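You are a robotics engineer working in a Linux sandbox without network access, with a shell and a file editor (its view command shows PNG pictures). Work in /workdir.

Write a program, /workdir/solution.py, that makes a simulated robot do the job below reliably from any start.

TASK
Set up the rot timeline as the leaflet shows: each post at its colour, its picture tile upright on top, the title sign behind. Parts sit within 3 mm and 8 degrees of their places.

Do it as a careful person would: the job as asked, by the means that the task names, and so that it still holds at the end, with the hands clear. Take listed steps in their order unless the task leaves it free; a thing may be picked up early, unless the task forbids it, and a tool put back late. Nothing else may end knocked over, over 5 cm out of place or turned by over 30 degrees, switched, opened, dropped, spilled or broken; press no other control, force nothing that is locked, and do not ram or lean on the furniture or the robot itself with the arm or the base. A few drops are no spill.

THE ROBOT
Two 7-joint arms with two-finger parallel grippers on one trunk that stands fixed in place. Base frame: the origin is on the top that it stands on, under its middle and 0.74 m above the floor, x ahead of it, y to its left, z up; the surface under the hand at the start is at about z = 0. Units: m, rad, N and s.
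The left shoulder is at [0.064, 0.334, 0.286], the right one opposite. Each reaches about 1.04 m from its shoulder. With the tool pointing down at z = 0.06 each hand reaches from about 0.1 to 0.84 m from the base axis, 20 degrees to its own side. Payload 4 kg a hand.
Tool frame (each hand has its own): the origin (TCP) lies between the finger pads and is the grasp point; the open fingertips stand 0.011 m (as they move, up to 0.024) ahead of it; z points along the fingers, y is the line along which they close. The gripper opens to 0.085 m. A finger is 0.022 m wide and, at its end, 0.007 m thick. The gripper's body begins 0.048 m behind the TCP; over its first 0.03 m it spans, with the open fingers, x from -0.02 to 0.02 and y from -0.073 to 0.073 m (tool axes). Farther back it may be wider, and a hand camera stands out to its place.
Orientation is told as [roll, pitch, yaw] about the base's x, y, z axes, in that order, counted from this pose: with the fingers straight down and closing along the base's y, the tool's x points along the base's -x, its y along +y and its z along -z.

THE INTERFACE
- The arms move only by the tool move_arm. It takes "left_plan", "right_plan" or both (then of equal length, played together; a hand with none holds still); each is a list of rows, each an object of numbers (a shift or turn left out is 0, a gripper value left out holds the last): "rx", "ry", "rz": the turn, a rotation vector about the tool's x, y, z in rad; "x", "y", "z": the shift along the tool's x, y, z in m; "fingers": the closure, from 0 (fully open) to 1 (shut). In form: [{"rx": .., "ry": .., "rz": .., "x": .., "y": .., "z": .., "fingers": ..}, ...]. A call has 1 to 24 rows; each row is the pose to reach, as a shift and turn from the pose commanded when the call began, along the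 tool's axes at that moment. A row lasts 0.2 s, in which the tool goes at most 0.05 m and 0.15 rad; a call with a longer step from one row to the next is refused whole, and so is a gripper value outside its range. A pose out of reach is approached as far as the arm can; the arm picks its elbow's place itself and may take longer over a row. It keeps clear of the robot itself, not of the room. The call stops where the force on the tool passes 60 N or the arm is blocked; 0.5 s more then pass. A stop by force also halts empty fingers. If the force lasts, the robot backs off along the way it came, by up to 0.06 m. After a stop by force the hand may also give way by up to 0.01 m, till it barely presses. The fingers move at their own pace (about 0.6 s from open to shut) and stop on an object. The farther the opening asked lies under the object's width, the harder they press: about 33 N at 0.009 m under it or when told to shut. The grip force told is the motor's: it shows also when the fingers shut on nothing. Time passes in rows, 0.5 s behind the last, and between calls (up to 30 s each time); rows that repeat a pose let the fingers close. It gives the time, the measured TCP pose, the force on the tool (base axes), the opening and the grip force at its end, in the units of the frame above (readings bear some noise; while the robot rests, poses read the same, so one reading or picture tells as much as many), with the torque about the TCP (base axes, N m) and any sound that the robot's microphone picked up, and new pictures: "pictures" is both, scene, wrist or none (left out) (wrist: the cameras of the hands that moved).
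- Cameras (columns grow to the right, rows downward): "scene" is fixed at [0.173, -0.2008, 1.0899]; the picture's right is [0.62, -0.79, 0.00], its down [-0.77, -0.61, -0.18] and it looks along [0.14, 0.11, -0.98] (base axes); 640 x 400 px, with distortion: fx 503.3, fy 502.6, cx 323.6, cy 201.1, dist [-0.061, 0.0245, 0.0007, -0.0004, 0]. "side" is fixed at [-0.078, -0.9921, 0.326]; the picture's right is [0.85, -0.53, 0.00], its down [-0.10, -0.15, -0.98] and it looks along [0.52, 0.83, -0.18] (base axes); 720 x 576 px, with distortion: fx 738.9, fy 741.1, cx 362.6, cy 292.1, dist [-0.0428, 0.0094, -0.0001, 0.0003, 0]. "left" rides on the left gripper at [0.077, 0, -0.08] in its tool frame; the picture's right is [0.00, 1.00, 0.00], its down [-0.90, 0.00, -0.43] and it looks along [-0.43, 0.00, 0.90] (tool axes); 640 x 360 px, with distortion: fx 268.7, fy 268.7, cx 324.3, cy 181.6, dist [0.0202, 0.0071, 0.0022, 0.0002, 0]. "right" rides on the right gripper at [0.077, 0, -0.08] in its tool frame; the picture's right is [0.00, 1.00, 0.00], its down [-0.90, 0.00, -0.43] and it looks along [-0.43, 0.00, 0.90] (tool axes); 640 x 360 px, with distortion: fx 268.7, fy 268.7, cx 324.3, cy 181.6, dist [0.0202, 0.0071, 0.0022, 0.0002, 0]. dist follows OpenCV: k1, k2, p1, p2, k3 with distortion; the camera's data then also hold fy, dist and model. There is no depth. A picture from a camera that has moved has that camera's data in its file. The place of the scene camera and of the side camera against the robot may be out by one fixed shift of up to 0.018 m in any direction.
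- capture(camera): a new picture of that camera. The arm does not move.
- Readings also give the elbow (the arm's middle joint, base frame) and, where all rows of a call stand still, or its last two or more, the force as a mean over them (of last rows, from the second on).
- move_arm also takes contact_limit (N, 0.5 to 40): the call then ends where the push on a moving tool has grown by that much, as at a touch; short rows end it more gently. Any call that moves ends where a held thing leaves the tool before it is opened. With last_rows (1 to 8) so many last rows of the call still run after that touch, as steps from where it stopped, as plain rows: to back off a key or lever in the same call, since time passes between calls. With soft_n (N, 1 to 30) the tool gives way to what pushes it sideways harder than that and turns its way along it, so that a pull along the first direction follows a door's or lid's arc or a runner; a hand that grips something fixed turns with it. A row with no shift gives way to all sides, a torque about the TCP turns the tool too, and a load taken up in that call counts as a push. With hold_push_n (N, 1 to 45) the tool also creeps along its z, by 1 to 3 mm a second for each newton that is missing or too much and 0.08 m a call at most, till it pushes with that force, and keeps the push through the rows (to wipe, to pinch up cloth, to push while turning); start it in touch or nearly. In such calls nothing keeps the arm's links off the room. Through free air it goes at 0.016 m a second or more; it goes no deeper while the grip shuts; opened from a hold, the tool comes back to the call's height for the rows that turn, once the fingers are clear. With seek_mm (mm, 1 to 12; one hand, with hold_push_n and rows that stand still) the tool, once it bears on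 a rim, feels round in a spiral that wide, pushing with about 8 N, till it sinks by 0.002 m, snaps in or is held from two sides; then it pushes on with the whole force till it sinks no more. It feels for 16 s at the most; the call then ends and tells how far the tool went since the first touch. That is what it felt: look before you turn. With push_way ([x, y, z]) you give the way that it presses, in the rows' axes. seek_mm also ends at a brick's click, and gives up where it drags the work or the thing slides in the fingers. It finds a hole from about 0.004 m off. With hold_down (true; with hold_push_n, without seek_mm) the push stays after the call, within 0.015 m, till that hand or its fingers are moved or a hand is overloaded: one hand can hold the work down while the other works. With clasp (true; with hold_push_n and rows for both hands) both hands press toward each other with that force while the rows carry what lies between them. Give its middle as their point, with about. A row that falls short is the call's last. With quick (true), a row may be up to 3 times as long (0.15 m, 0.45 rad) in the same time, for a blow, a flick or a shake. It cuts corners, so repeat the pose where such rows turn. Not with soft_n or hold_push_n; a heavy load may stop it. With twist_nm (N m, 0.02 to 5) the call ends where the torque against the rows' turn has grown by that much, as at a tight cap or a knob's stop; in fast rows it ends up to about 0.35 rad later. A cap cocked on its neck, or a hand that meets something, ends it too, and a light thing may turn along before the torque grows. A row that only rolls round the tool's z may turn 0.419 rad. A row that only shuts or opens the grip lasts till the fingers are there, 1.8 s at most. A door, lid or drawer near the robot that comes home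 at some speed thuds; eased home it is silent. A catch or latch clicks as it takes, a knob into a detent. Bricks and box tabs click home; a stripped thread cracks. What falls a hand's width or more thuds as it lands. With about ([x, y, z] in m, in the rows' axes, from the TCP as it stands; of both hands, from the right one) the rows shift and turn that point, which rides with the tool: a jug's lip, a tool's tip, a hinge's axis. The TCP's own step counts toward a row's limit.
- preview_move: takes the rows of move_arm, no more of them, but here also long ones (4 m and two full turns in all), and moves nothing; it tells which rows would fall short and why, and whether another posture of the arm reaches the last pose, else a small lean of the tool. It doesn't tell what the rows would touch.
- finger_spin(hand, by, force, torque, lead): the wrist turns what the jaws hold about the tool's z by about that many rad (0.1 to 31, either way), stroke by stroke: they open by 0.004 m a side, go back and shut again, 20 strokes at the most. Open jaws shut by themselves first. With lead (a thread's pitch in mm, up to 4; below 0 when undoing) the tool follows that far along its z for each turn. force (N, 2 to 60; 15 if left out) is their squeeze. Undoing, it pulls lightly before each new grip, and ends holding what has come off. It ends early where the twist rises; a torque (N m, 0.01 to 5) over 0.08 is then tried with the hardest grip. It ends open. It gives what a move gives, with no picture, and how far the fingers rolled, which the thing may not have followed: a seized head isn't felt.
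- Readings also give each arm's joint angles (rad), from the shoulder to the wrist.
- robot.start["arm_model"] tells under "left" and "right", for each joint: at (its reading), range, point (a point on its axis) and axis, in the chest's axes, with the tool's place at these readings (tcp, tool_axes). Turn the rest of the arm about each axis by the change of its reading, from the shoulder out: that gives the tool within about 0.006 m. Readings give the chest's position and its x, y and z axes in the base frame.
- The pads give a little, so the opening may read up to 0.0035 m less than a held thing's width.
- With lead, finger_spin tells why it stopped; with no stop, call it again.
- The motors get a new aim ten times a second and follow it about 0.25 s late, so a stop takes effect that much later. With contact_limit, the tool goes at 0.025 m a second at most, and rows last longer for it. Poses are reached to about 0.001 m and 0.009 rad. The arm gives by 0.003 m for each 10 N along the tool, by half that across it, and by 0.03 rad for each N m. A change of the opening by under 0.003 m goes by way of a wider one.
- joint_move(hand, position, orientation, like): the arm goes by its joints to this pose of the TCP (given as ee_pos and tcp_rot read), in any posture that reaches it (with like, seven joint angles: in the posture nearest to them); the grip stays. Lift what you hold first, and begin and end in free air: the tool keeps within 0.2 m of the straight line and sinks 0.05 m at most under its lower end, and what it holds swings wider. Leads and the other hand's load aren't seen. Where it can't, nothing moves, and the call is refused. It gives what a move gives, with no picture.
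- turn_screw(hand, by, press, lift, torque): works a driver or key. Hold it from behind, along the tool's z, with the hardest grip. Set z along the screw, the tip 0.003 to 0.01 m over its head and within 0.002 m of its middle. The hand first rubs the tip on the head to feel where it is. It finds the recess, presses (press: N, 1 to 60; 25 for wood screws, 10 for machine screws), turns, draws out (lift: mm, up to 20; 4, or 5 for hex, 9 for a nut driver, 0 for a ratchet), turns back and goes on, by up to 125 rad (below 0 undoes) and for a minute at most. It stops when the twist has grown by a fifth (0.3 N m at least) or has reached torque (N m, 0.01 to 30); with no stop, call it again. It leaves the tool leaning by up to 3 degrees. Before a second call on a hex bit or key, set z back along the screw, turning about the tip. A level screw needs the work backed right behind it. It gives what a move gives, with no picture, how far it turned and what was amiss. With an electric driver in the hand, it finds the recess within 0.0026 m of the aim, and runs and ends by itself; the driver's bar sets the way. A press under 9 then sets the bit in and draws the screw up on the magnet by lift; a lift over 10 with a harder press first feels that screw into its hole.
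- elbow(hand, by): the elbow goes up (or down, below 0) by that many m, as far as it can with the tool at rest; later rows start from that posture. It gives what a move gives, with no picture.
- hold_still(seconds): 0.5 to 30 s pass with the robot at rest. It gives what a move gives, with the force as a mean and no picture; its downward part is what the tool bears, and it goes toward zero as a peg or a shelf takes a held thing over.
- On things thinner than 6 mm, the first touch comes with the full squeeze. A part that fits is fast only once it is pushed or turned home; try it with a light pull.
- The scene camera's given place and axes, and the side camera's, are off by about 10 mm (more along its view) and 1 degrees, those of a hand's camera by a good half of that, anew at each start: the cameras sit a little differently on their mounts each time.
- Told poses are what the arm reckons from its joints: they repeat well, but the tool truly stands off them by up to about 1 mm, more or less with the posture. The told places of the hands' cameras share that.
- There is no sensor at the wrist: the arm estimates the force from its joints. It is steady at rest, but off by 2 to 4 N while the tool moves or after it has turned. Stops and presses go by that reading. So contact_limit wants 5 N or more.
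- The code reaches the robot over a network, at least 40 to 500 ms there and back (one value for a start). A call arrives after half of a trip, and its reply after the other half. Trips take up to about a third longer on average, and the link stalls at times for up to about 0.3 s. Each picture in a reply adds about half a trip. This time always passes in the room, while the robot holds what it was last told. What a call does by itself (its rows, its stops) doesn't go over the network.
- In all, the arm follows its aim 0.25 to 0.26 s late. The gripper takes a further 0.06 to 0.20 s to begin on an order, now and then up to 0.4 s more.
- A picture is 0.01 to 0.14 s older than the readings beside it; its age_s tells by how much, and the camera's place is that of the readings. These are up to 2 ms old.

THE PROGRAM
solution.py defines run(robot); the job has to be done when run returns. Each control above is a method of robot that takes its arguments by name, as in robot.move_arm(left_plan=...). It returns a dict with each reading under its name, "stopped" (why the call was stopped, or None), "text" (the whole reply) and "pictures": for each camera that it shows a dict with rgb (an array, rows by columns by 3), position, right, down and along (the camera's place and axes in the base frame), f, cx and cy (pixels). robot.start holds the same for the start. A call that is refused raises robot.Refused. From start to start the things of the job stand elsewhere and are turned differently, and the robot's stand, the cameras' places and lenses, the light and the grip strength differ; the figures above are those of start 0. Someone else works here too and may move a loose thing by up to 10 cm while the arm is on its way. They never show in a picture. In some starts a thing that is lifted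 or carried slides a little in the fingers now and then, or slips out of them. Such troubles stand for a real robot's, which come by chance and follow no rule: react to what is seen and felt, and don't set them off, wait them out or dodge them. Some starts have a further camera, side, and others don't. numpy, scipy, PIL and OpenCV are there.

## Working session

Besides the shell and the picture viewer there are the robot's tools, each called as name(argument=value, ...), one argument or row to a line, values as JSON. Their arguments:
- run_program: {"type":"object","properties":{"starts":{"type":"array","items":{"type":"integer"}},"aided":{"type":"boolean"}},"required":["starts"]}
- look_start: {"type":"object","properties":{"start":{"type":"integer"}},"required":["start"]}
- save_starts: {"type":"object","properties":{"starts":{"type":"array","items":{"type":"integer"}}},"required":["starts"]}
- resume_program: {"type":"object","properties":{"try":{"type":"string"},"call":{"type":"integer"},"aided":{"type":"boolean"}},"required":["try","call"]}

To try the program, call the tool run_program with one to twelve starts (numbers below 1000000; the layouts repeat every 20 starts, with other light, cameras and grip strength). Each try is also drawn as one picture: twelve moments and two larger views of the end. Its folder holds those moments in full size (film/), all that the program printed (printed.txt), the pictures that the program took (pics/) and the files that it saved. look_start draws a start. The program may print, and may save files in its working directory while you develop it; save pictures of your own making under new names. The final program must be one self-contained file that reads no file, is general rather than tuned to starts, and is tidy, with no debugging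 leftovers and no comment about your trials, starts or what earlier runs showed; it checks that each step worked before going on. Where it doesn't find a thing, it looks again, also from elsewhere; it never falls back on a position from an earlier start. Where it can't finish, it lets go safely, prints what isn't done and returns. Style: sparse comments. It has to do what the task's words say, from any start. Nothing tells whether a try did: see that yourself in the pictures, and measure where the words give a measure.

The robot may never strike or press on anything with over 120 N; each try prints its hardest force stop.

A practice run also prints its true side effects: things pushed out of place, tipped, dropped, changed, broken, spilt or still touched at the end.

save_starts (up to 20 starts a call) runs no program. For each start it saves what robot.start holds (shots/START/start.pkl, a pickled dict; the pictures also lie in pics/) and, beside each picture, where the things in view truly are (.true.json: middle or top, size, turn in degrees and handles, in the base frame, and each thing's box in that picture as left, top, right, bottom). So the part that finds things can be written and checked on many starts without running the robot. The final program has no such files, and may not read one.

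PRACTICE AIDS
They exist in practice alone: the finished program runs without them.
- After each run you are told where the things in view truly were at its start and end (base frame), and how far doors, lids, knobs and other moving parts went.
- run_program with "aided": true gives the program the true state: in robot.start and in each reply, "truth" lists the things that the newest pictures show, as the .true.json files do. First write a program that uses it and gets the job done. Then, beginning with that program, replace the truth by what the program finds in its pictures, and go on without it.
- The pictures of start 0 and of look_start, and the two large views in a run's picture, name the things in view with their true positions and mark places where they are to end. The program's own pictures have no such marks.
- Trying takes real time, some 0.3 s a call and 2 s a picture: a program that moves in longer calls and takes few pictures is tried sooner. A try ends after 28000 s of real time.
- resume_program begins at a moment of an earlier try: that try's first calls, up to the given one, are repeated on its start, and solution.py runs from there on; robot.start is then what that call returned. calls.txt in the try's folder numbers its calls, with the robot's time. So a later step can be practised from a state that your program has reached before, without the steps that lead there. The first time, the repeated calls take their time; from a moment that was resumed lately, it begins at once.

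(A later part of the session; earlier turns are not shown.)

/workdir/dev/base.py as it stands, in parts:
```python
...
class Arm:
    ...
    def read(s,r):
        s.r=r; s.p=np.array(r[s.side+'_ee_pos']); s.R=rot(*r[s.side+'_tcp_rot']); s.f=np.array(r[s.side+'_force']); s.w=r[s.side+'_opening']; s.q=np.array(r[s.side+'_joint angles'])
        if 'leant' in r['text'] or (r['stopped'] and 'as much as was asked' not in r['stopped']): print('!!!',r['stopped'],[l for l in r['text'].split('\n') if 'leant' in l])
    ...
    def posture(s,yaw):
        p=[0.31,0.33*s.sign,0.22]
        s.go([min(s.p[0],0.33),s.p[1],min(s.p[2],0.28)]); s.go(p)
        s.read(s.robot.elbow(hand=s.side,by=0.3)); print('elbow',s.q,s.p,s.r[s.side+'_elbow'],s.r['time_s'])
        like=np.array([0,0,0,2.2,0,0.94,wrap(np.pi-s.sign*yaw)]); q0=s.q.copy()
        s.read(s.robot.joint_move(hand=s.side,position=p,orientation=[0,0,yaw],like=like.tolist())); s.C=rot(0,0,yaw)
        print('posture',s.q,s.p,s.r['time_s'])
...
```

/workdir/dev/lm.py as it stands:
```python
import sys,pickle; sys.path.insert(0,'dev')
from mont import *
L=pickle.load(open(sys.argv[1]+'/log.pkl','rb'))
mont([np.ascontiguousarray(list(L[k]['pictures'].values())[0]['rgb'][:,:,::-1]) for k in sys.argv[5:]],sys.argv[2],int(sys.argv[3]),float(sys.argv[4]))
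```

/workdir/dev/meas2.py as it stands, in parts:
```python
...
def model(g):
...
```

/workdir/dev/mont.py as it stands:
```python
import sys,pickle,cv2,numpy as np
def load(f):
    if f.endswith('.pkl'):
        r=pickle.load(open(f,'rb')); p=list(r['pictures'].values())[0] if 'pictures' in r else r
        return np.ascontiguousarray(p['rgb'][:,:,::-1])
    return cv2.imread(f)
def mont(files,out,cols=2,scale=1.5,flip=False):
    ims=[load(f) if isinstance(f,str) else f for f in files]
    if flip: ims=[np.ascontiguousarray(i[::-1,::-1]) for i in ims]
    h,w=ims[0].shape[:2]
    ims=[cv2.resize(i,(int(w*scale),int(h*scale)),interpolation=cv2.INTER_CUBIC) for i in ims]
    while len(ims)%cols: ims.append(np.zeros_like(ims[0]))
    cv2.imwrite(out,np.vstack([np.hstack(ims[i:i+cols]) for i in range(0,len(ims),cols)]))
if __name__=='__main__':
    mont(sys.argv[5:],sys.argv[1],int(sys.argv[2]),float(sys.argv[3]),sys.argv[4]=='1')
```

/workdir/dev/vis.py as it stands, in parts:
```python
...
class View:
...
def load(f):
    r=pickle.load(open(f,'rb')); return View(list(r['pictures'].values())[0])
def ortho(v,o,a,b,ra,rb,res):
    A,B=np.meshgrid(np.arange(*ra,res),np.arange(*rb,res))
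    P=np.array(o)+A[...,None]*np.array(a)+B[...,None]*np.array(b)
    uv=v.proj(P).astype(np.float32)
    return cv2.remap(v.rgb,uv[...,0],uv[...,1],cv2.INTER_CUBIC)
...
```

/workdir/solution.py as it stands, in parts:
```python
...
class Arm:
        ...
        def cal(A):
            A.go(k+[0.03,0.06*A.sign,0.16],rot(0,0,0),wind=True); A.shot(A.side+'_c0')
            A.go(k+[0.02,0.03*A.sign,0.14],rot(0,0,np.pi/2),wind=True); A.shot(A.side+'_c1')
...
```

View /workdir/pics/a.png

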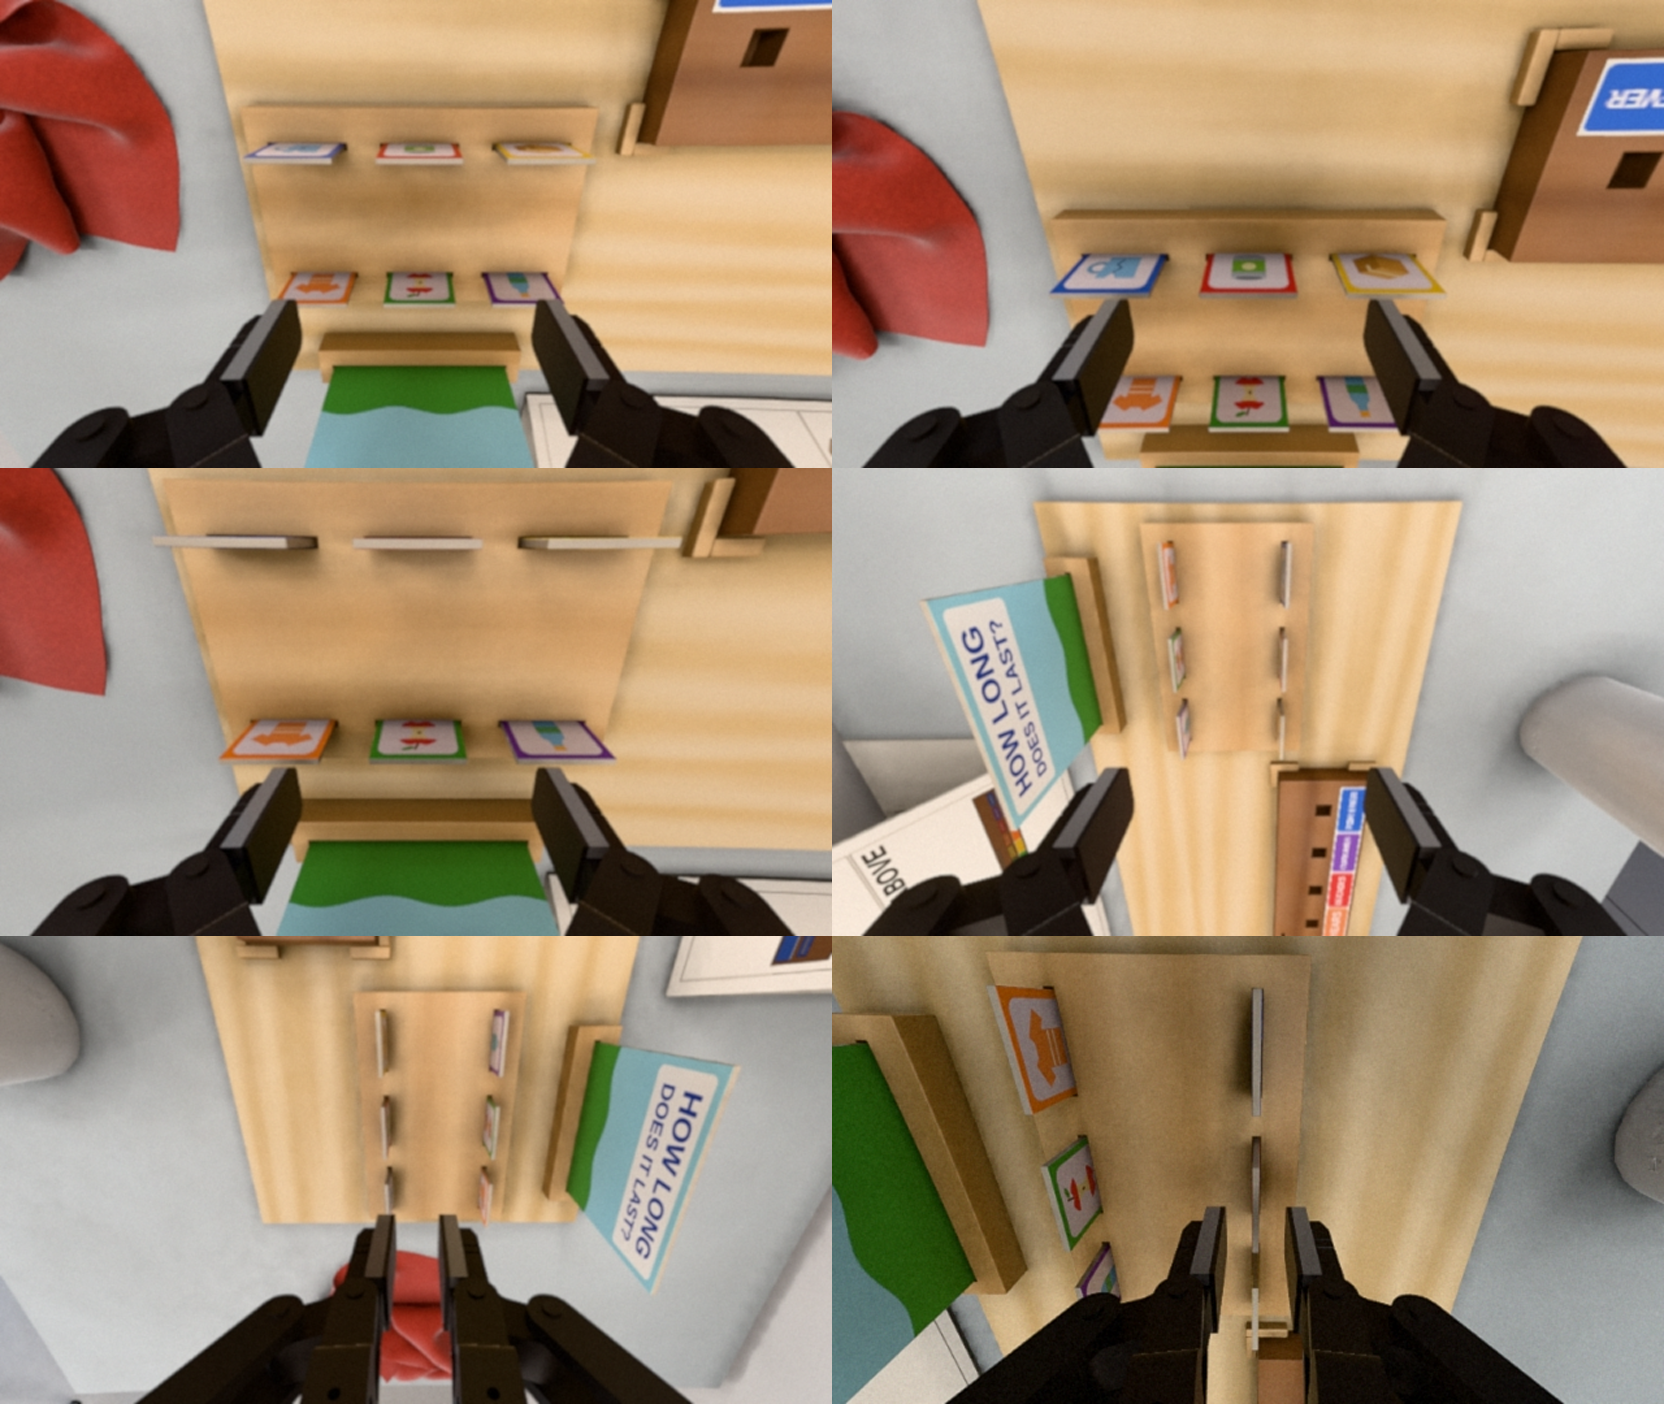

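View /workdir/shots/0/pics/000_side.png

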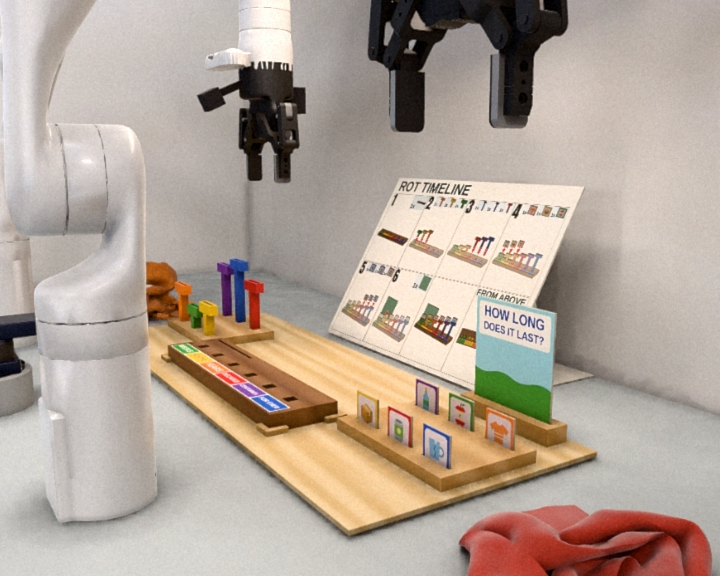

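```bash
cd /workdir; python3 - <<'E'
import sys; sys.path.insert(0,'dev')
from vis import *
r=pickle.load(open('shots/0/start.pkl','rb'))
v=View(r['pictures']['side']); p=np.array(r['left_ee_pos'])
im=ortho(v,p,[1,0,0],[0,0,-1],(-0.15,0.1),(-0.25,0.05),0.0004).copy()
im[::50,::4]=(0,200,0); im[::4,::50]=(0,200,0)
p=np.array(r['right_ee_pos'])
out=[im]
# back faces
L=pickle.load(open('runs/007_start3/log.pkl','rb')); b=L['b']
ims=[]
for key,name,pos in [('title sign_3',0,0),('title sign_4',0,0)]:
    ims.append(L[key]['pictures']['right']['rgb'])
ims=np.vstack(ims); ims=cv2.resize(ims,None,fx=750/720,fy=750/720)
cv2.imwrite('pics/a.png',np.hstack([im,ims[:750]])[:,:,::-1])
print(im.shape)
E
python3 dev/lm.py runs/007_start3 pics/b.png 2 1.25 "shirt tile_0" "apple core tile_0" "bottle tile_4" "shirt tile_4"
```

```text
(750, 625, 3)
```

View /workdir/pics/a.png

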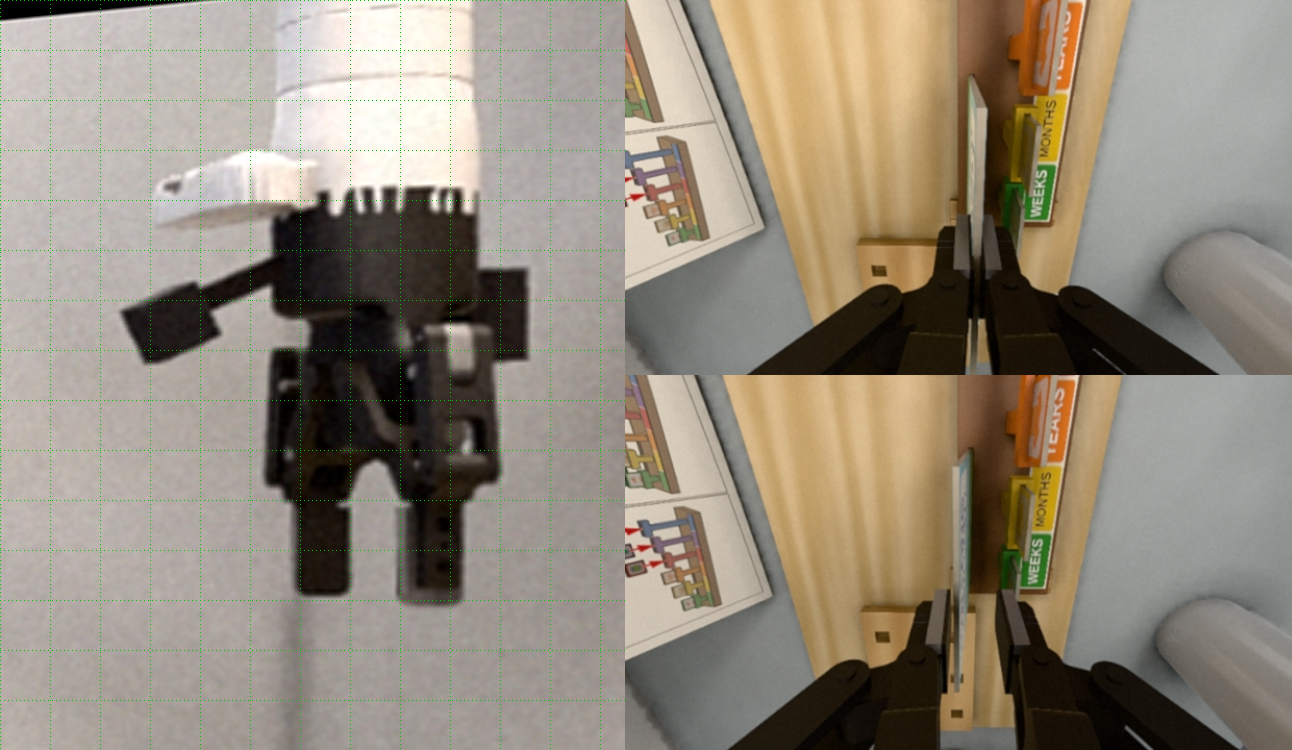

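View /workdir/pics/b.png

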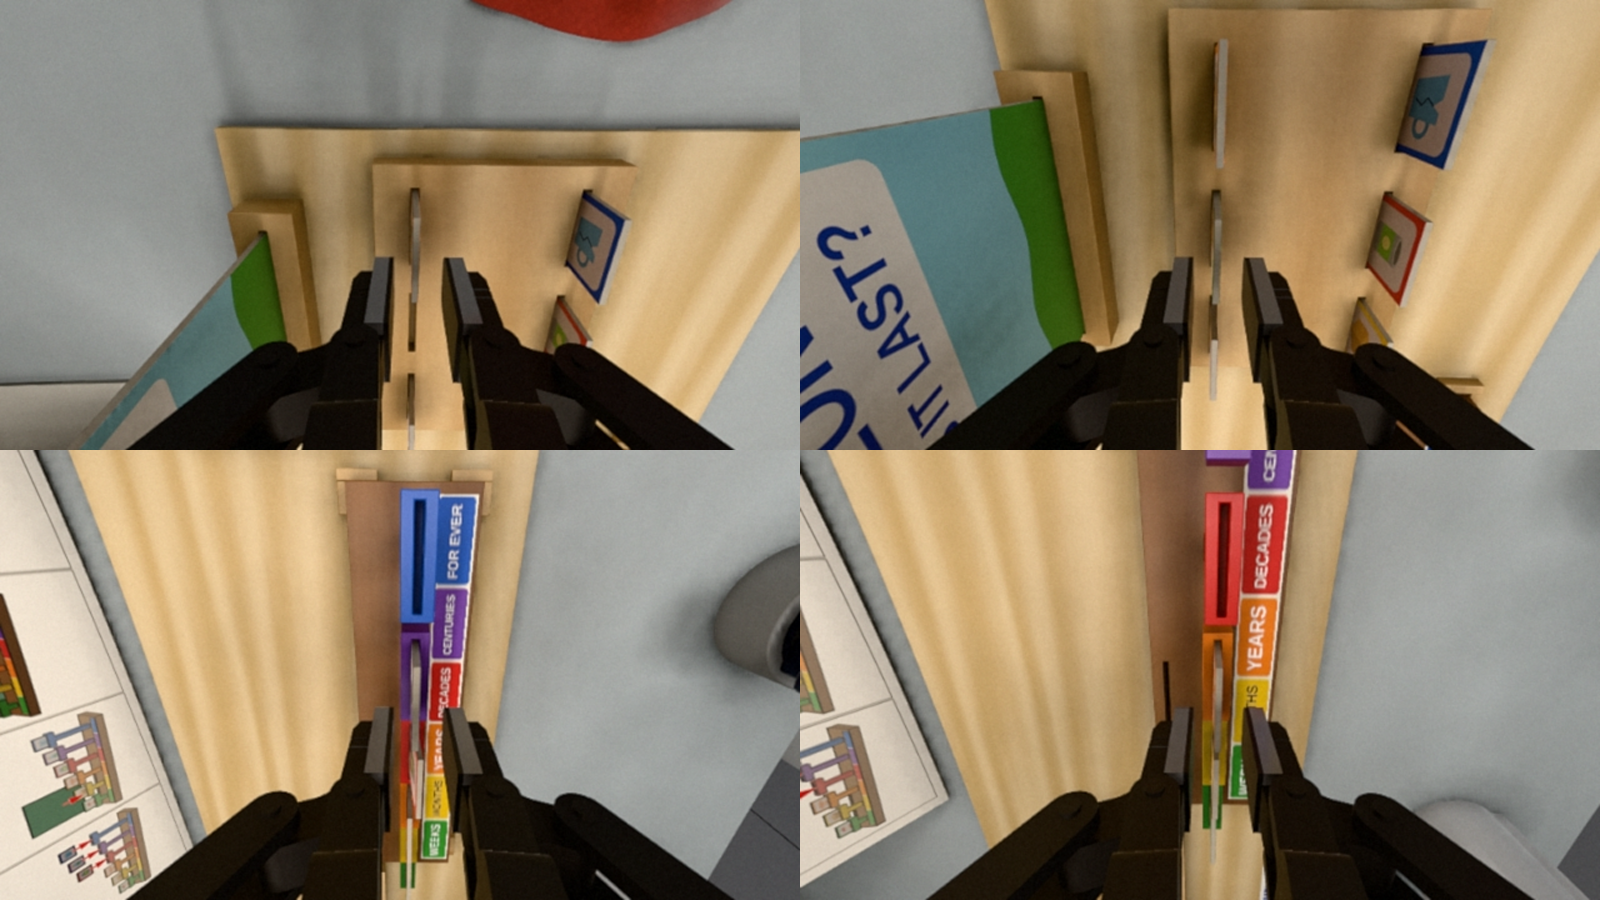

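```bash
mkdir -p /workdir/src; cd /workdir; cat > src/a_geom.py <<'E'
"""Builds the rot timeline: six posts, their picture tiles, then the title sign. Lengths are in mm."""
import itertools

import cv2
import numpy as np
from scipy.ndimage import gaussian_filter1d
from scipy.optimize import least_squares, linear_sum_assignment
from scipy.spatial.transform import Rotation

inv, norm = np.linalg.inv, np.linalg.norm
DEG = np.pi / 180
RNG = np.random.default_rng(0)


class Trouble(Exception):
    """A step did not work."""


# ---------------------------------------------------------------- geometry

def frame(shift=(0, 0, 0), turn=(0, 0, 0)):
    shift = np.asarray(shift, float)
    pose = np.zeros(shift.shape[:-1] + (4, 4))
    pose[..., :3, :3] = Rotation.from_rotvec(turn).as_matrix()
    pose[..., :3, 3], pose[..., 3, 3] = shift, 1
    return pose


def axes(x, y, z, shift=(0, 0, 0)):
    return frame(shift, Rotation.from_matrix(np.column_stack([x, y, z])).as_rotvec())


def at(x=0, y=0, z=0):
    return frame((x, y, z))


def spun(x=0, y=0, z=0):
    return frame(turn=(x, y, z))


def apply(pose, points):
    return points @ np.swapaxes(pose[..., :3, :3], -1, -2) + pose[..., None, :3, 3]


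def turn_of(pose):
    return Rotation.from_matrix(pose[..., :3, :3]).as_rotvec()


def wrap(angle):
    return (angle + np.pi) % (2 * np.pi) - np.pi


def block(x, y, long_x, long_y, low, high):
    return [[x - long_x / 2, y - long_y / 2, low], [x + long_x / 2, y + long_y / 2, high]]


def outline(boxes, spacing):
    """Points along the edges of boxes (flat ones too), with the edges' directions."""
    points, ways = [], []
    for low, high in np.array(boxes, float):
        for axis in np.flatnonzero(high > low):
            length = high[axis] - low[axis]
            end = min(2.5, length / 2)
            ends = [[0] if k == axis else sorted({low[k], high[k]}) for k in range(3)]
            for corner in itertools.product(*ends):
                for t in np.linspace(low[axis] + end, high[axis] - end, int((length - 2 * end) / spacing) + 1):
                    points.append(corner + t * np.eye(3)[axis])
                    ways.append(np.eye(3)[axis])
    return np.array(points), np.array(ways)


class Body:
    """A rigid thing made of boxes, with the outlines that it shows to a camera."""

    def __init__(self, boxes, pose=None, outlines=(), spacing=2.5):
        self.boxes, self.pose = np.array(boxes, float), pose
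        self.points, self.ways = outline(outlines, spacing)

    def hides(self, eye, points, grow):
        back = inv(self.pose)
        eye = apply(back, eye[None])[0]
        ray = (apply(back, points) - eye + 1e-9)[:, None]
        a, b = (self.boxes[:, 0] - grow - eye) / ray, (self.boxes[:, 1] + grow - eye) / ray
        enter, leave = np.minimum(a, b).max(2), np.maximum(a, b).min(2)
        return ((enter < leave) & (enter < 1) & (leave > 0)).any(1)

    def gap(self, other, poses):
        """Least clearance to another body at each of these poses (below 0: overlap)."""
        poses = inv(other.pose) @ np.reshape(poses, (-1, 4, 4))
        own = np.swapaxes(poses[:, :3, :3], 1, 2)
        fixed = np.broadcast_to(np.eye(3), own.shape)
        ways = np.concatenate([own, fixed, np.cross(own[:, :, None], fixed[:, None]).reshape(-1, 9, 3) + 1e-9], 1)
        ways /= norm(ways, axis=2, keepdims=True)
        middle = ways @ np.swapaxes(apply(poses, self.boxes.mean(1)), 1, 2)
        reach = np.abs(ways @ poses[:, :3, :3]) @ np.ptp(self.boxes, axis=1).T / 2
        apart = np.abs(middle[..., None] - (ways @ other.boxes.mean(1).T)[:, :, None])
        apart -= reach[..., None] + (np.abs(ways) @ np.ptp(other.boxes, axis=1).T / 2)[:, :, None]
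        return apart.max(1).min((1, 2))

    def lowest(self, pose):
        corners = [c for box in self.boxes for c in itertools.product(*box.T)]
        return apply(pose, np.array(corners))[..., 2].min(-1)


def fingertips(width):
    """How far the fingertips stand ahead of the TCP at this opening."""
    return np.sqrt(57.5 ** 2 - (width / 2 - 5.5) ** 2) - 33


def hand_body(width, pose=None):
    tip, w = fingertips(width), width / 2
    finger = [[[-11, w, tip - 38], [11, w + 7.5, tip]],
              [[-11, w, tip - 38], [11, w + 15, tip - 19]],
              [[-19.5, w, tip - 58], [19.5, w + 32, tip - 38]],
              [[-19.5, 0, -58], [19.5, min(w + 48, 73), min(tip - 50, -37)]]]
    mirrored = [[[a[0], -b[1], a[2]], [b[0], -a[1], b[2]]] for a, b in finger]
    return Body(finger + mirrored + [block(0, 0, 40, 146, -88, -48), block(0, 0, 92, 92, -330, -90),
                                     block(77, 0, 62, 36, -115, -73), block(-50, 0, 24, 36, -118, -80),
                                     block(60, 0, 50, 96, -170, -140)], pose)


# ---------------------------------------------------------------- the kit, measured from the middle of the base at table height

COLOURS = ['green', 'yellow', 'orange', 'red', 'purple', 'blue']
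STATIONS = [140 - 56 * i for i in range(6)]
BOARD_TOP, RACK_TOP, BASE_TOP = 8, 22, 30
LABEL_X = -27.7
SIGN_SLOT = (33, 105)
POST_SITES = [(x, y, 11) for x in (45, 125) for y in (235, 295, 355)]
TILE_SITES = [(x, y, 14) for x in (45, 125) for y in (-235, -295, -355)]
SIGN_SITE = (197, -295, 12)
TABLE = [block(0, 0, 3000, 3000, -50, 0)]
BOARD = [block(70, 0, 300, 800, 0, BOARD_TOP), block(85, 295, 120, 180, 0, RACK_TOP),
         block(85, -295, 120, 180, 0, RACK_TOP), block(197, -295, 26, 140, 0, 28)]
LEAFLET = [block(385 + 15 * k, 0, 310 - 30 * k, 560, 0, 45 * (k + 1)) for k in range(6)]
BASE = [block(0, 0, 86, 350, BOARD_TOP, BASE_TOP)]
BASE_MARKS = ([block(0, y, 15, 15, BASE_TOP, BASE_TOP) for y in STATIONS]
              + [block(LABEL_X, y, 23.6, 53.3, BASE_TOP, BASE_TOP) for y in STATIONS]
              + [block(*SIGN_SLOT, 4, 121, BASE_TOP, BASE_TOP)])


class Part(Body):
    """A piece of the model. Its origin is under its foot, x across its thickness, z up."""

    def __init__(self, kind, index=0):
        self.kind, self.index = kind, index
        self.name = 'title sign' if kind == 'sign' else f'{COLOURS[index]} {kind}'
        self.thick, self.wide, self.tall, self.depth = {
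            'post': (14, 48, 48 + 14 * index, 14), 'tile': (3, 40, 40, 10), 'sign': (3, 120, 135, 14)}[kind]
        top = self.tall
        if kind == 'post':
            boxes = [block(0, 0, 14, 48, top - 16, top), block(0, 0, 14, 14, 0, top - 16)]
            marks = [block(0, 0, 4, 41, top, top)]
        else:
            boxes = [block(0, 0, 3, self.wide, 0, top)]
            marks = [block(x, 0, 0, 33, 3.5, 36.5) for x in (-1.5, 1.5)] if kind == 'tile' else []
        super().__init__(boxes, None, boxes + marks, 5 if kind == 'sign' else 2)
E
cat > src/b_vision.py <<'E'


# ---------------------------------------------------------------- vision

class View:
    """A picture with its camera's pose and lens."""

    def __init__(self, picture, mount=np.eye(4), hand=None):
        self.image = cv2.GaussianBlur(np.asarray(picture['rgb'], np.float32), (0, 0), 0.7)
        self.told = axes(picture['right'], picture['down'], picture['along'], 1000 * np.array(picture['position']))
        self.pose, self.hand = self.told @ mount, hand
        self.focus = np.array([picture['f'], picture.get('fy', picture['f'])])
        self.centre = np.array([picture['cx'], picture['cy']])
        self.lens = picture.get('dist', np.zeros(5))

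    def project(self, points, pose=None):
        q = apply(inv(self.pose if pose is None else pose), points)
        x, y = np.moveaxis(q[..., :2] / np.maximum(q[..., 2:], 1), -1, 0)
        k1, k2, p1, p2, k3 = self.lens
        r = np.minimum(x * x + y * y, 3)
        g = 1 + r * (k1 + r * (k2 + r * k3))
        return np.stack([x * g + 2 * p1 * x * y + p2 * (r + 2 * x * x),
                         y * g + p1 * (r + 2 * y * y) + 2 * p2 * x * y], -1) * self.focus + self.centre

    def sample(self, pixels, image=None, border=cv2.BORDER_CONSTANT):
        return cv2.remap(self.image if image is None else image, pixels.astype(np.float32), None,
                         cv2.INTER_LINEAR, borderMode=border)

    def sees(self, points, bodies):
        pixels = self.project(points)
        seen = ((pixels > 5) & (pixels < np.array(self.image.shape[1::-1]) - 6)).all(1)
        for body in bodies:
            seen &= ~body.hides(self.pose[:3, 3], points, -0.15)
        if self.hand is not None:
            seen &= ~self.hand.hides(self.pose[:3, 3], points, 0.8)
        return seen


def edge_profiles(view, body, others, nudges, offsets):
    """Edge strength across each visible outline point, and how each nudge of the body moves that point."""
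    seen = view.sees(apply(body.pose, body.points), [body, *others])
    points, ways = body.points[seen], body.ways[seen]
    pixels = view.project(apply(body.pose, points))
    along = view.project(apply(body.pose, points + ways)) - pixels
    clear = norm(along, axis=1) > 0.15
    along /= norm(along, axis=1, keepdims=True) + 1e-9
    across = along[:, ::-1] * [-1, 1]
    apart = pixels[None] - pixels[:, None]
    side, ahead = np.abs((apart * across[:, None]).sum(2)), np.abs((apart * along[:, None]).sum(2))
    clear &= ~((side > 0.6) & (side < 2.8) & (ahead < 4) & (np.abs(along @ along.T) > 0.9)).any(1)
    if not clear.any():
        return np.zeros((0, len(offsets))), np.zeros((0, len(nudges)))
    points, pixels, along, across = points[clear], pixels[clear], along[clear], across[clear]
    line = pixels[:, None] + offsets[:, None] * across[:, None]
    colour = np.mean([view.sample(line + k * along[:, None], border=cv2.BORDER_REPLICATE)
                      for k in (-1.5, -0.5, 0.5, 1.5)], 0)
    strength = 4 * norm(gaussian_filter1d(colour, 2, axis=1, order=1), axis=2)
    slopes = ((view.project(apply(body.pose @ nudges, points)) - pixels) * across).sum(2).T
    return strength, slopes


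def align(views, body, others, shift, turn, pivot=(0, 0, 0)):
    """Moves a body onto its edges in the views, from a pose known to about shift (mm) and turn (degrees)
    along its own axes. Returns the share of its outline that was found."""
    start, total = body.pose @ at(*pivot), np.zeros(6)
    sigma = np.r_[np.broadcast_to(shift, 3), np.broadcast_to(turn, 3) * DEG]
    steps = np.diag(sigma) / 100
    nudges = at(*pivot) @ frame(steps[:, :3], steps[:, 3:]) @ inv(at(*pivot))
    for span in (20, 4, 4):
        offsets = np.arange(-span, span + 0.1, 0.25)
        strength, slopes = map(np.vstack, zip(*(edge_profiles(v, body, others, nudges, offsets) for v in views)))
        if len(slopes) < 8:
            return 0
        slopes, rows, move = 100 * slopes, np.arange(len(slopes)), np.zeros(6)
        floor = 1.5 + 1.5 * np.percentile(strength, 25)
        if span > 4:
            moves, spread = np.zeros((1, 6)), 1.3
            for blur in (6, 5, 4, 3, 2, 2):
                merit = gaussian_filter1d(strength / (strength + 2 * floor), blur, axis=1)
                moves = np.vstack([moves, moves[RNG.integers(len(moves), size=1500)] + spread * RNG.normal(size=(1500, 6))])
                cells = np.clip(np.rint(4 * (moves @ slopes.T + span)), 0, 8 * span).astype(int)
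                score = merit[rows, cells].sum(1) * min(1, 150 / len(rows)) - 0.5 * (moves ** 2).sum(1)
                moves, spread = moves[np.argsort(-score)[:25]], spread / 1.9
            move = moves[0]
        for _ in range(6):
            near = np.abs(offsets - (slopes @ move)[:, None])[:, 1:-1] < 2
            a, b, c = strength[:, :-2], strength[:, 1:-1], strength[:, 2:]
            peaks = b * (near & (b >= a) & (b > c))
            k = peaks.argmax(1)
            a, b, c = a[rows, k], b[rows, k], c[rows, k]
            edge = offsets[k + 1] + np.clip((a - c) / (8 * np.minimum(a - 2 * b + c, -1e-6)), -0.2, 0.2)
            miss = edge - slopes @ move
            found = peaks[rows, k] > floor
            weight = 4 * found * b ** 2 / (b ** 2 + 9 * floor ** 2) / (1 + (miss / 0.5) ** 2)
            move = np.linalg.solve((slopes.T * weight) @ slopes + np.eye(6), (slopes.T * weight) @ edge - total)
        total += move
        body.pose = start @ frame((total * sigma)[:3], (total * sigma)[3:]) @ inv(at(*pivot))
    return np.mean(found & (np.abs(miss) < 0.8))
E
cat > dev/lib.py <<'E'
import glob,pickle,sys,os
_src=''.join(open(f).read() for f in sorted(glob.glob('/workdir/src/*.py')))
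open('/workdir/dev/_all.py','w').write(_src)
exec(compile(_src,'/workdir/dev/_all.py','exec'))
np.set_printoptions(precision=2,suppress=True,linewidth=160)
def tool_of(r,side):
    T=frame(1000*np.array(r[side+'_ee_pos']),Rotation.from_euler('xyz',r[side+'_tcp_rot']).as_rotvec())
    return T@spun(y=np.pi)
def draw(v,bodies,others=(),s=2,all_=False):
    im=cv2.resize(np.clip(v.image,0,255).astype(np.uint8),None,fx=s,fy=s,interpolation=cv2.INTER_CUBIC)
    for b in bodies:
        if not len(b.points): P=apply(b.pose,outline(b.boxes,1.5)[0]); ok=np.ones(len(P),bool)&(apply(inv(v.pose),P)[:,2]>5)
        else: P=apply(b.pose,b.points); ok=v.sees(P,[*bodies,*others])
        for u in v.project(P[ok]):
            if abs(u).max()<3000: cv2.circle(im,tuple(np.rint(((u+0.5)*s-0.5)*16).astype(int).tolist()),12,(0,255,255),-1,cv2.LINE_AA,4)
    return im
def save(ims,cols=2,out='pics/a.png'):
    ims=list(ims); h=max(i.shape[0] for i in ims); w=max(i.shape[1] for i in ims)
    ims=[np.pad(i,((0,h-i.shape[0]),(0,w-i.shape[1]),(0,0))) for i in ims]
    while len(ims)%cols: ims.append(ims[0]*0)
    cv2.imwrite('/workdir/'+out,np.vstack([np.hstack(ims[i:i+cols]) for i in range(0,len(ims),cols)])[:,:,::-1])
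def ortho(v,T,ra,rb,res,ax=(0,1)):
    A,B=np.meshgrid(np.arange(*ra,res),np.arange(*rb,res)); P=np.zeros(A.shape+(3,)); P[...,ax[0]]=A; P[...,ax[1]]=B
    return v.sample(v.project(apply(T,P)))
E
cat > dev/t_col.py <<'E'
from lib import *
# label / wood colours in scene + hand views using true base position (coarse)
for run in ['006_start1','007_start2','007_start3','007_start4','007_start5','007_start9','007_start11']:
    L=pickle.load(open(f'/workdir/runs/{run}/log.pkl','rb')); b=L['b']*1000; K=at(b[0]-70,b[1],0)
    ims=[]
    for key,cam in [('scene','scene'),('left_c0','left'),('right_c0','right')]:
        if key not in L: continue
        v=View(L[key]['pictures'][cam]); ims.append(ortho(v,K@at(z=30),(-220,220),(-70,70),1,(1,0)).astype(np.uint8))
    globals().setdefault('ALL',[]).extend(ims+[ims[0]*0]*(3-len(ims)))
save(ALL,3)
E
python3 dev/t_col.py
```

```text
(no output)
```

View /workdir/pics/a.png

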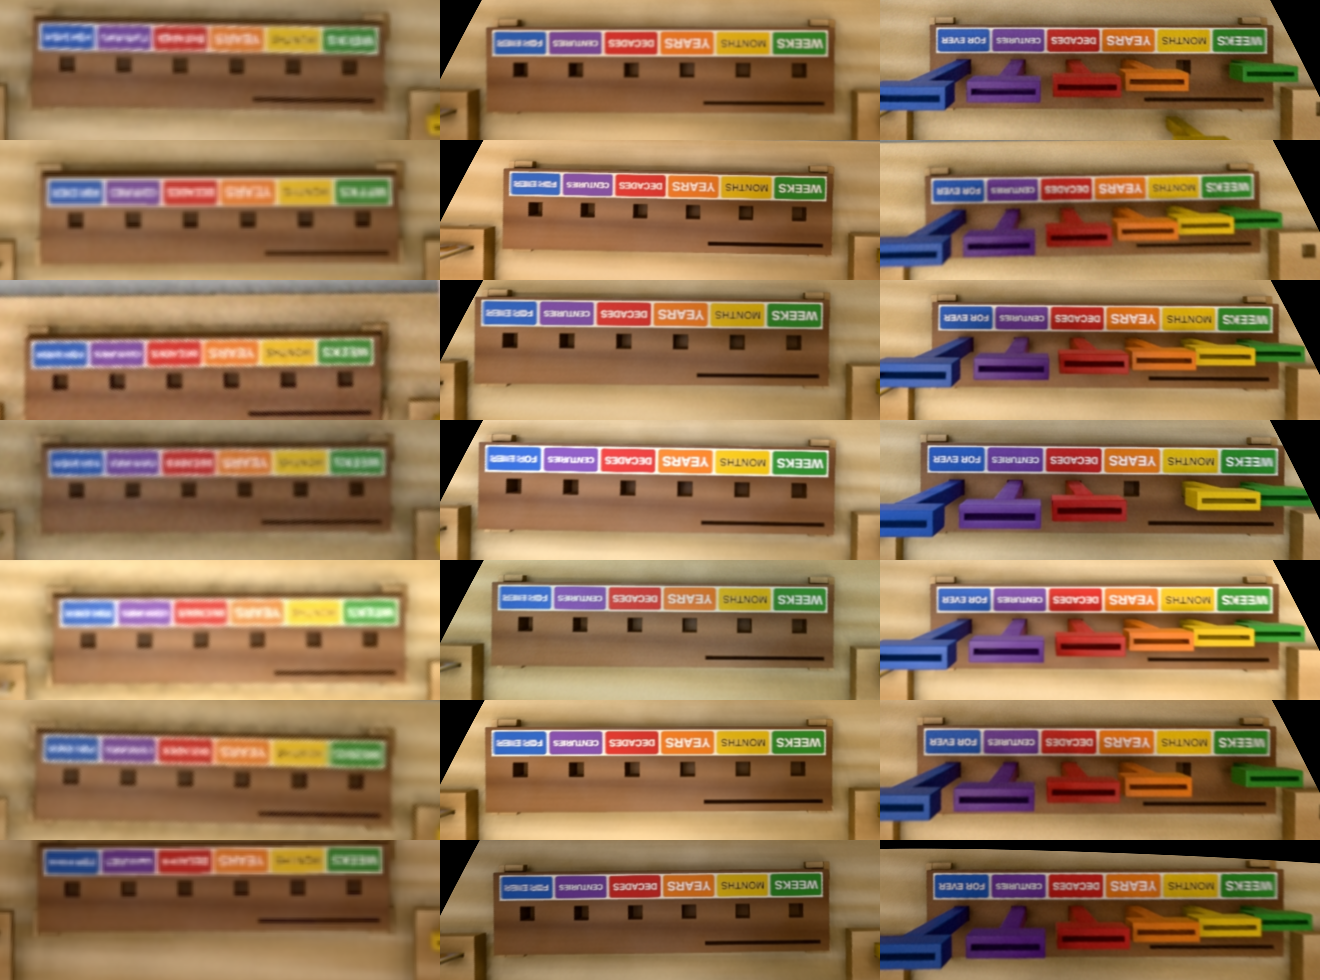

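```bash
cd /workdir; cat >> src/b_vision.py <<'E'


def sheet(across, along):
    """A grid of points in the plane z = 0."""
    x, y = np.meshgrid(across, along, indexing='ij')
    return np.stack([x, y, 0 * x], -1)


def spot_base(view, near, reach, yaws, cell):
    """Best match of the base's coloured strip and holes within reach of a pose: (score, pose)."""
    grid = sheet(np.arange(-42, 43, cell), np.arange(-174, 175, cell))
    pattern = np.full(grid.shape, BROWN, np.float32)
    inks = [(225, 215, 200)] + [(55, 30, 12)] * 6 + list(PAINTS) + [(55, 30, 12)]
    for (low, high), ink in zip([block(LABEL_X, 0, 26, 336, 0, 0)] + BASE_MARKS, inks):
        pattern[((grid[..., :2] >= low[:2]) & (grid[..., :2] <= high[:2])).all(2)] = ink
    opponent = np.float32([[1, -1, 0], [0.5, 0.5, -1], [0.15, 0.15, 0.15]]).T
    pattern = cv2.GaussianBlur(pattern, (0, 0), 0.8) @ opponent
    reach = cell * (reach // cell)
    ground = sheet(np.arange(-42 - reach, 43 + reach, cell), np.arange(-174 - reach, 175 + reach, cell))
    best = (-1, near)
    for yaw in yaws:
        pose = near @ spun(z=yaw * DEG)
        seen = view.sample(view.project(apply(pose @ at(z=BASE_TOP), ground))) @ opponent
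        _, score, _, (j, i) = cv2.minMaxLoc(cv2.matchTemplate(seen, pattern, cv2.TM_CCOEFF_NORMED))
        if score > best[0]:
            best = (score, pose @ at(cell * i - reach, cell * j - reach))
    return best


def hand_eye(views, sightings):
    """The camera's mount and the base's pose that agree with the base as each view shows it."""
    points = outline(BASE_MARKS, 15)[0]
    seen = [v.sees(apply(pose, points), []) for v, pose in zip(views, sightings)]
    pixels = [v.project(apply(pose, points[k])) for v, pose, k in zip(views, sightings, seen)]

    def unpack(x):
        return frame(x[:3], x[3:6] * DEG), frame((x[6], x[7], 0), (0, 0, x[8] * DEG))

    def misses(x):
        mount, pose = unpack(x)
        return np.concatenate([(v.project(apply(pose, points[k]), v.told @ mount) - p).ravel()
                               for v, p, k in zip(views, pixels, seen)] + [x[:3] / 6, x[3:6]])

    fit = least_squares(misses, np.r_[np.zeros(6), sightings[0][:2, 3], turn_of(sightings[0])[2] / DEG])
    return (*unpack(fit.x), np.sqrt(np.mean(fit.fun ** 2)))
E
python3 - <<'E'
import re
s=open('/workdir/src/a_geom.py').read()
s=s.replace("STATIONS =","PAINTS = np.array([(50, 140, 50), (225, 185, 30), (230, 125, 40), (200, 50, 45), (130, 80, 165), (55, 105, 195)])\nBROWN = (135, 85, 50)\nSTATIONS =",1)
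open('/workdir/src/a_geom.py','w').write(s)
E
cat > dev/t_cal.py <<'E'
from lib import *
import time
RUNS=['006_start1','007_start2','007_start3','007_start4','007_start5','007_start9','007_start11']
def rot(r,side): return tool_of(r,side)
def hv(r,side,mount=np.eye(4)): return View(r['pictures'][side],mount,hand_body(r[side+'_opening']*1000,tool_of(r,side)))
CAL={}
if __name__=='__main__':
  ims=[]
  for run in RUNS:
    L=pickle.load(open(f'/workdir/runs/{run}/log.pkl','rb')); b=L['b']*1000; K=at(b[0]-70,b[1],0)
    t=time.time(); s,P=spot_base(View(L['scene']['pictures']['scene']),at(350,0),400,range(-90,91,3),4); print(run,'scene',round(s,2),P[:2,3]-K[:2,3],turn_of(P)[2]/DEG,time.time()-t)
    for side in ('left','right'):
        if side+'_c0' not in L: continue
        V=[hv(L[side+k],side) for k in ('_c0','_c1')]; S=[]
        for v in V:
            s,Q=spot_base(v,P,50,np.arange(-5,5.1,1),2)
            base=Body(BASE,Q,BASE_MARKS); q=align([v],base,[],(3,3,4),1,(0,0,30)); q=align([v],base,[],(2,2,2),0.5,(0,0,30))
            S.append(base.pose); print('   ',side,round(s,2),round(q,2),(base.pose-K)[:3,3],turn_of(base.pose)/DEG)
            if run=='007_start9': ims.append(draw(v,[base,v.hand],s=1.5))
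        m,B,e=hand_eye(V,S); print('   mount',m[:3,3],turn_of(m)/DEG,'base',(B-K)[:2,3],round(turn_of(B)[2]/DEG,2),'rms',round(e,2)); CAL[run,side]=(m,B)
  pickle.dump(CAL,open('/workdir/dev/cal.pkl','wb')); save(ims)
E
python3 dev/t_cal.py
```

```text
006_start1 scene 0.93 [ -2. -10.] 0.0 0.7403647899627686
    left 0.92 0 [ 0. -2.  0.] [0. 0. 0.]
    left 0.67 0 [ 2. -2.  0.] [0. 0. 0.]
   mount [0. 0. 0.] [0. 0. 0.] base [ 0. -2.] 0.0 rms 0.0
    right 0.66 0 [-4.  0.  0.] [0. 0. 0.]
    right 0.7 0 [15.04 19.42  0.  ] [ 0.  0. -2.]
   mount [0. 0. 0.] [0. 0. 0.] base [-4.  0.] 0.0 rms 0.0
007_start2 scene 0.93 [12. -2.] 0.0 0.7236888408660889
    left 0.82 0 [2.18 8.17 0.  ] [ 0.  0. -1.]
    left 0.64 0 [0.07 2.21 0.  ] [ 0.  0. -1.]
   mount [0. 0. 0.] [0. 0. 0.] base [2.18 8.17] -1.0 rms 0.0
    right 0.66 0 [47.76 25.22  0.  ] [0. 0. 5.]
    right 0.73 0 [22.66 35.82  0.  ] [ 0.  0. -1.]
   mount [0. 0. 0.] [0. 0. 0.] base [47.76 25.22] 5.0 rms 0.0
007_start3 scene 0.94 [ 32. -18.] 0.0 0.6187145709991455
    left 0.9 0 [-10.  -8.   0.] [0. 0. 0.]
    left 0.66 0 [ 8.14 -9.58  0.  ] [ 0.  0. -1.]
   mount [0. 0. 0.] [0. 0. 0.] base [-10.  -8.] 0.0 rms 0.0
    right 0.64 0 [-6.  4.  0.] [0. 0. 0.]
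    right 0.7 0 [11.55 33.55  0.  ] [ 0.  0. -4.]
   mount [0. 0. 0.] [0. 0. 0.] base [-6.  4.] 0.0 rms 0.0
007_start4 scene 0.94 [ 0. -2.] 0.0 0.6306309700012207
    left 0.9 0 [-2.03 -3.96  0.  ] [ 0.  0. -1.]
    left 0.67 0 [ 2.03 -0.04  0.  ] [ 0.  0. -1.]
   mount [0. 0. 0.] [0. 0. 0.] base [-2.03 -3.96] -1.0 rms 0.0
    right 0.65 0 [-4.  2.  0.] [0. 0. 0.]
    right 0.66 0 [15.04 27.49  0.  ] [ 0.  0. -2.]
   mount [0. 0. 0.] [0. 0. 0.] base [-4.  2.] 0.0 rms 0.0
007_start5 scene 0.92 [10.  8.] 0.0 0.6092836856842041
    left 0.89 0 [-4.  2.  0.] [0. 0. 0.]
    left 0.65 0 [ 2. -4.  0.] [0. 0. 0.]
   mount [0. 0. 0.] [0. 0. 0.] base [-4.  2.] 0.0 rms 0.0
    right 0.67 0 [37.97 38.02  0.  ] [0. 0. 4.]
    right 0.7 0 [14.7  27.85  0.  ] [ 0.  0. -2.]
   mount [0. 0. 0.] [0. 0. 0.] base [37.97 38.02] 4.0 rms 0.0
007_start9 scene 0.94 [10. -6.] 0.0 0.5597989559173584
    left 0.91 0 [ 0. -2.  0.] [0. 0. 0.]
    left 0.67 0 [ 2. -2.  0.] [0. 0. 0.]
   mount [0. 0. 0.] [0. 0. 0.] base [ 0. -2.] 0.0 rms 0.0
    right 0.67 0 [-2. -2.  0.] [0. 0. 0.]
    right 0.7 0 [21.18 27.63  0.  ] [ 0.  0. -2.]
   mount [0. 0. 0.] [0. 0. 0.] base [-2. -2.] 0.0 rms 0.0
007_start11 scene 0.94 [-22.  -6.] 0.0 0.6131174564361572
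    left 0.87 0 [1.86 2.42 0.  ] [0. 0. 1.]
    left 0.66 0 [1.89 0.42 0.  ] [0. 0. 1.]
   mount [0. 0. 0.] [0. 0. 0.] base [1.86 2.42] 1.0 rms 0.0
    right 0.64 0 [2. 4. 0.] [0. 0. 0.]
    right 0.63 0 [11.73 42.85  0.  ] [ 0.  0. -2.]
   mount [0. 0. 0.] [0. 0. 0.] base [2. 4.] 0.0 rms 0.0
```

```bash
cd /workdir; sed -i 's/(enter < 1) & (leave > 0)/(enter < 1) \& (enter > 0)/' src/a_geom.py; sed -i 's/s,Q=spot_base(v,P,50,np.arange(-5,5.1,1),2)/s,Q=spot_base(v,P,50,np.arange(-5,5.1,1),2) if side=="left" else spot_base(v,K,8,[-1,0,1],2)/' dev/t_cal.py; python3 dev/t_cal.py
```

```text
006_start1 scene 0.93 [ -2. -10.] 0.0 0.8086702823638916
    left 0.92 0.92 [-1.53 -0.44  1.52] [1.21 1.03 0.1 ]
    left 0.67 0.95 [-0.38 -1.93  2.24] [-0.55  3.42 -0.04]
   mount [ 5.44 -3.94  2.24] [-0.96 -1.04 -0.79] base [ 0.65 -0.73] 0.33 rms 0.28
    right 0.66 0.8 [-3.13  0.96 -2.99] [-0.3   0.16 -0.19]
    right 0.66 0.68 [-1.5  -2.82 -4.2 ] [ 0.63 -0.72 -0.4 ]
   mount [-2.37  4.16 -1.32] [0.05 0.17 0.19] base [ 0.03 -0.28] -0.31 rms 0.21
007_start2 scene 0.93 [12. -2.] 0.0 0.7456393241882324
    left 0.82 0.94 [  3.4    3.48 -13.09] [ 0.89  0.54 -0.84]
    left 0.64 0.96 [ -4.34   6.17 -12.57] [-0.19  4.72 -0.87]
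   mount [  3.11  -1.62 -13.29] [-0.6  -0.93 -0.59] base [-0.74  1.39] -0.73 rms 0.41
    right 0.59 0.73 [ 5.32 -5.22 -6.77] [-0.61 -0.03  0.82]
    right 0.62 0.63 [ 2.38  6.49 -7.51] [-0.18  0.98  0.77]
   mount [ 2.58 -4.63 -9.2 ] [-0.3   0.45  0.04] base [-1.65 -0.43] 0.96 rms 0.21
007_start3 scene 0.94 [ 32. -18.] 0.0 0.6655659675598145
    left 0.9 0.91 [-10.39  -6.88   4.62] [ 0.38  1.22 -0.4 ]
    left 0.66 0.96 [  6.49 -10.29   3.89] [-0.05  3.27 -0.57]
   mount [8.49 4.17 8.45] [-0.75 -0.22 -0.59] base [ 1.22 -0.19] -0.01 rms 0.37
    right 0.64 0.79 [-4.74  4.37  0.42] [-0.45 -1.12 -0.37]
    right 0.62 0.65 [-5.6  -5.97 -1.  ] [ 0.1   2.11 -0.4 ]
   mount [-5.09  4.91  2.12] [-0.06 -0.02  0.24] base [ 0.62 -0.36] -0.61 rms 0.36
007_start4 scene 0.94 [ 0. -2.] 0.0 0.7425286769866943
    left 0.9 0.78 [-3.13 -2.9   4.57] [ 0.03  0.49 -0.93]
    left 0.67 0.98 [ 0.7  -2.61  5.29] [-0.26  4.42 -0.9 ]
   mount [ 4.15 -1.44  5.49] [-0.34 -0.23 -0.31] base [-0.29 -0.13] -0.76 rms 0.49
    right 0.65 0.76 [-4.35 -0.98 10.67] [-0.71  0.88 -0.64]
    right 0.64 0.56 [ 1.67 -4.9   7.65] [-0.16 -0.41 -0.42]
   mount [-1.16 -2.97 10.7 ] [-0.83  0.35  0.24] base [ 1.46 -0.18] -0.57 rms 0.39
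007_start5 scene 0.92 [10.  8.] 0.0 0.768218994140625
    left 0.89 0.91 [-5.38  1.15 -3.62] [ 0.72  0.94 -0.29]
    left 0.65 0.98 [-1.63 -2.49 -3.66] [ 0.16  4.3  -0.42]
   mount [ 4.18  3.01 -0.91] [-0.46 -0.66 -0.61] base [-0.37  1.39] -0.06 rms 0.4
    right 0.65 0.8 [-3.82  2.86  1.04] [-0.14 -0.74 -0.07]
    right 0.63 0.65 [-3.88 -3.54 -1.49] [ 0.66  0.36 -0.25]
   mount [-2.45  3.42  1.71] [-0.01 -0.18  0.03] base [-0.19 -0.2 ] -0.18 rms 0.27
007_start9 scene 0.94 [10. -6.] 0.0 0.6977393627166748
    left 0.91 0.9 [-1.58 -0.91 -1.12] [0.   1.06 0.24]
    left 0.67 0.98 [ 0.59 -0.4  -2.46] [-0.35  3.54  0.12]
   mount [ 2.42 -2.13 -1.17] [-0.94 -0.1  -0.12] base [0.54 0.89] 0.28 rms 0.4
    right 0.67 0.81 [-2.08 -5.28  9.07] [-1.13 -0.85 -0.19]
    right 0.65 0.69 [ 3.93 -2.61  8.38] [-0.13  1.11 -0.3 ]
   mount [ 1.34 -2.67  9.28] [-0.25  0.75  0.37] base [ 0.08 -0.08] -0.25 rms 0.35
007_start11 scene 0.94 [-22.  -6.] 0.0 0.7234606742858887
    left 0.87 0.92 [ 3.14 -0.53 -9.16] [0.1  0.46 0.73]
    left 0.66 0.97 [ -2.72   3.35 -10.6 ] [0.18 3.79 0.56]
   mount [  0.78  -1.87 -10.21] [-0.51 -0.2  -0.14] base [-0.45 -0.89] 0.73 rms 0.41
    right 0.64 0.78 [1.69 2.33 6.78] [-0.35 -0.77  0.14]
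    right 0.57 0.69 [-5.81  1.51  6.69] [-0.61  2.67  0.19]
   mount [-2.45 -5.87  3.78] [-0.16 -0.32  0.64] base [-0.78  0.58] -0.6 rms 0.43
```

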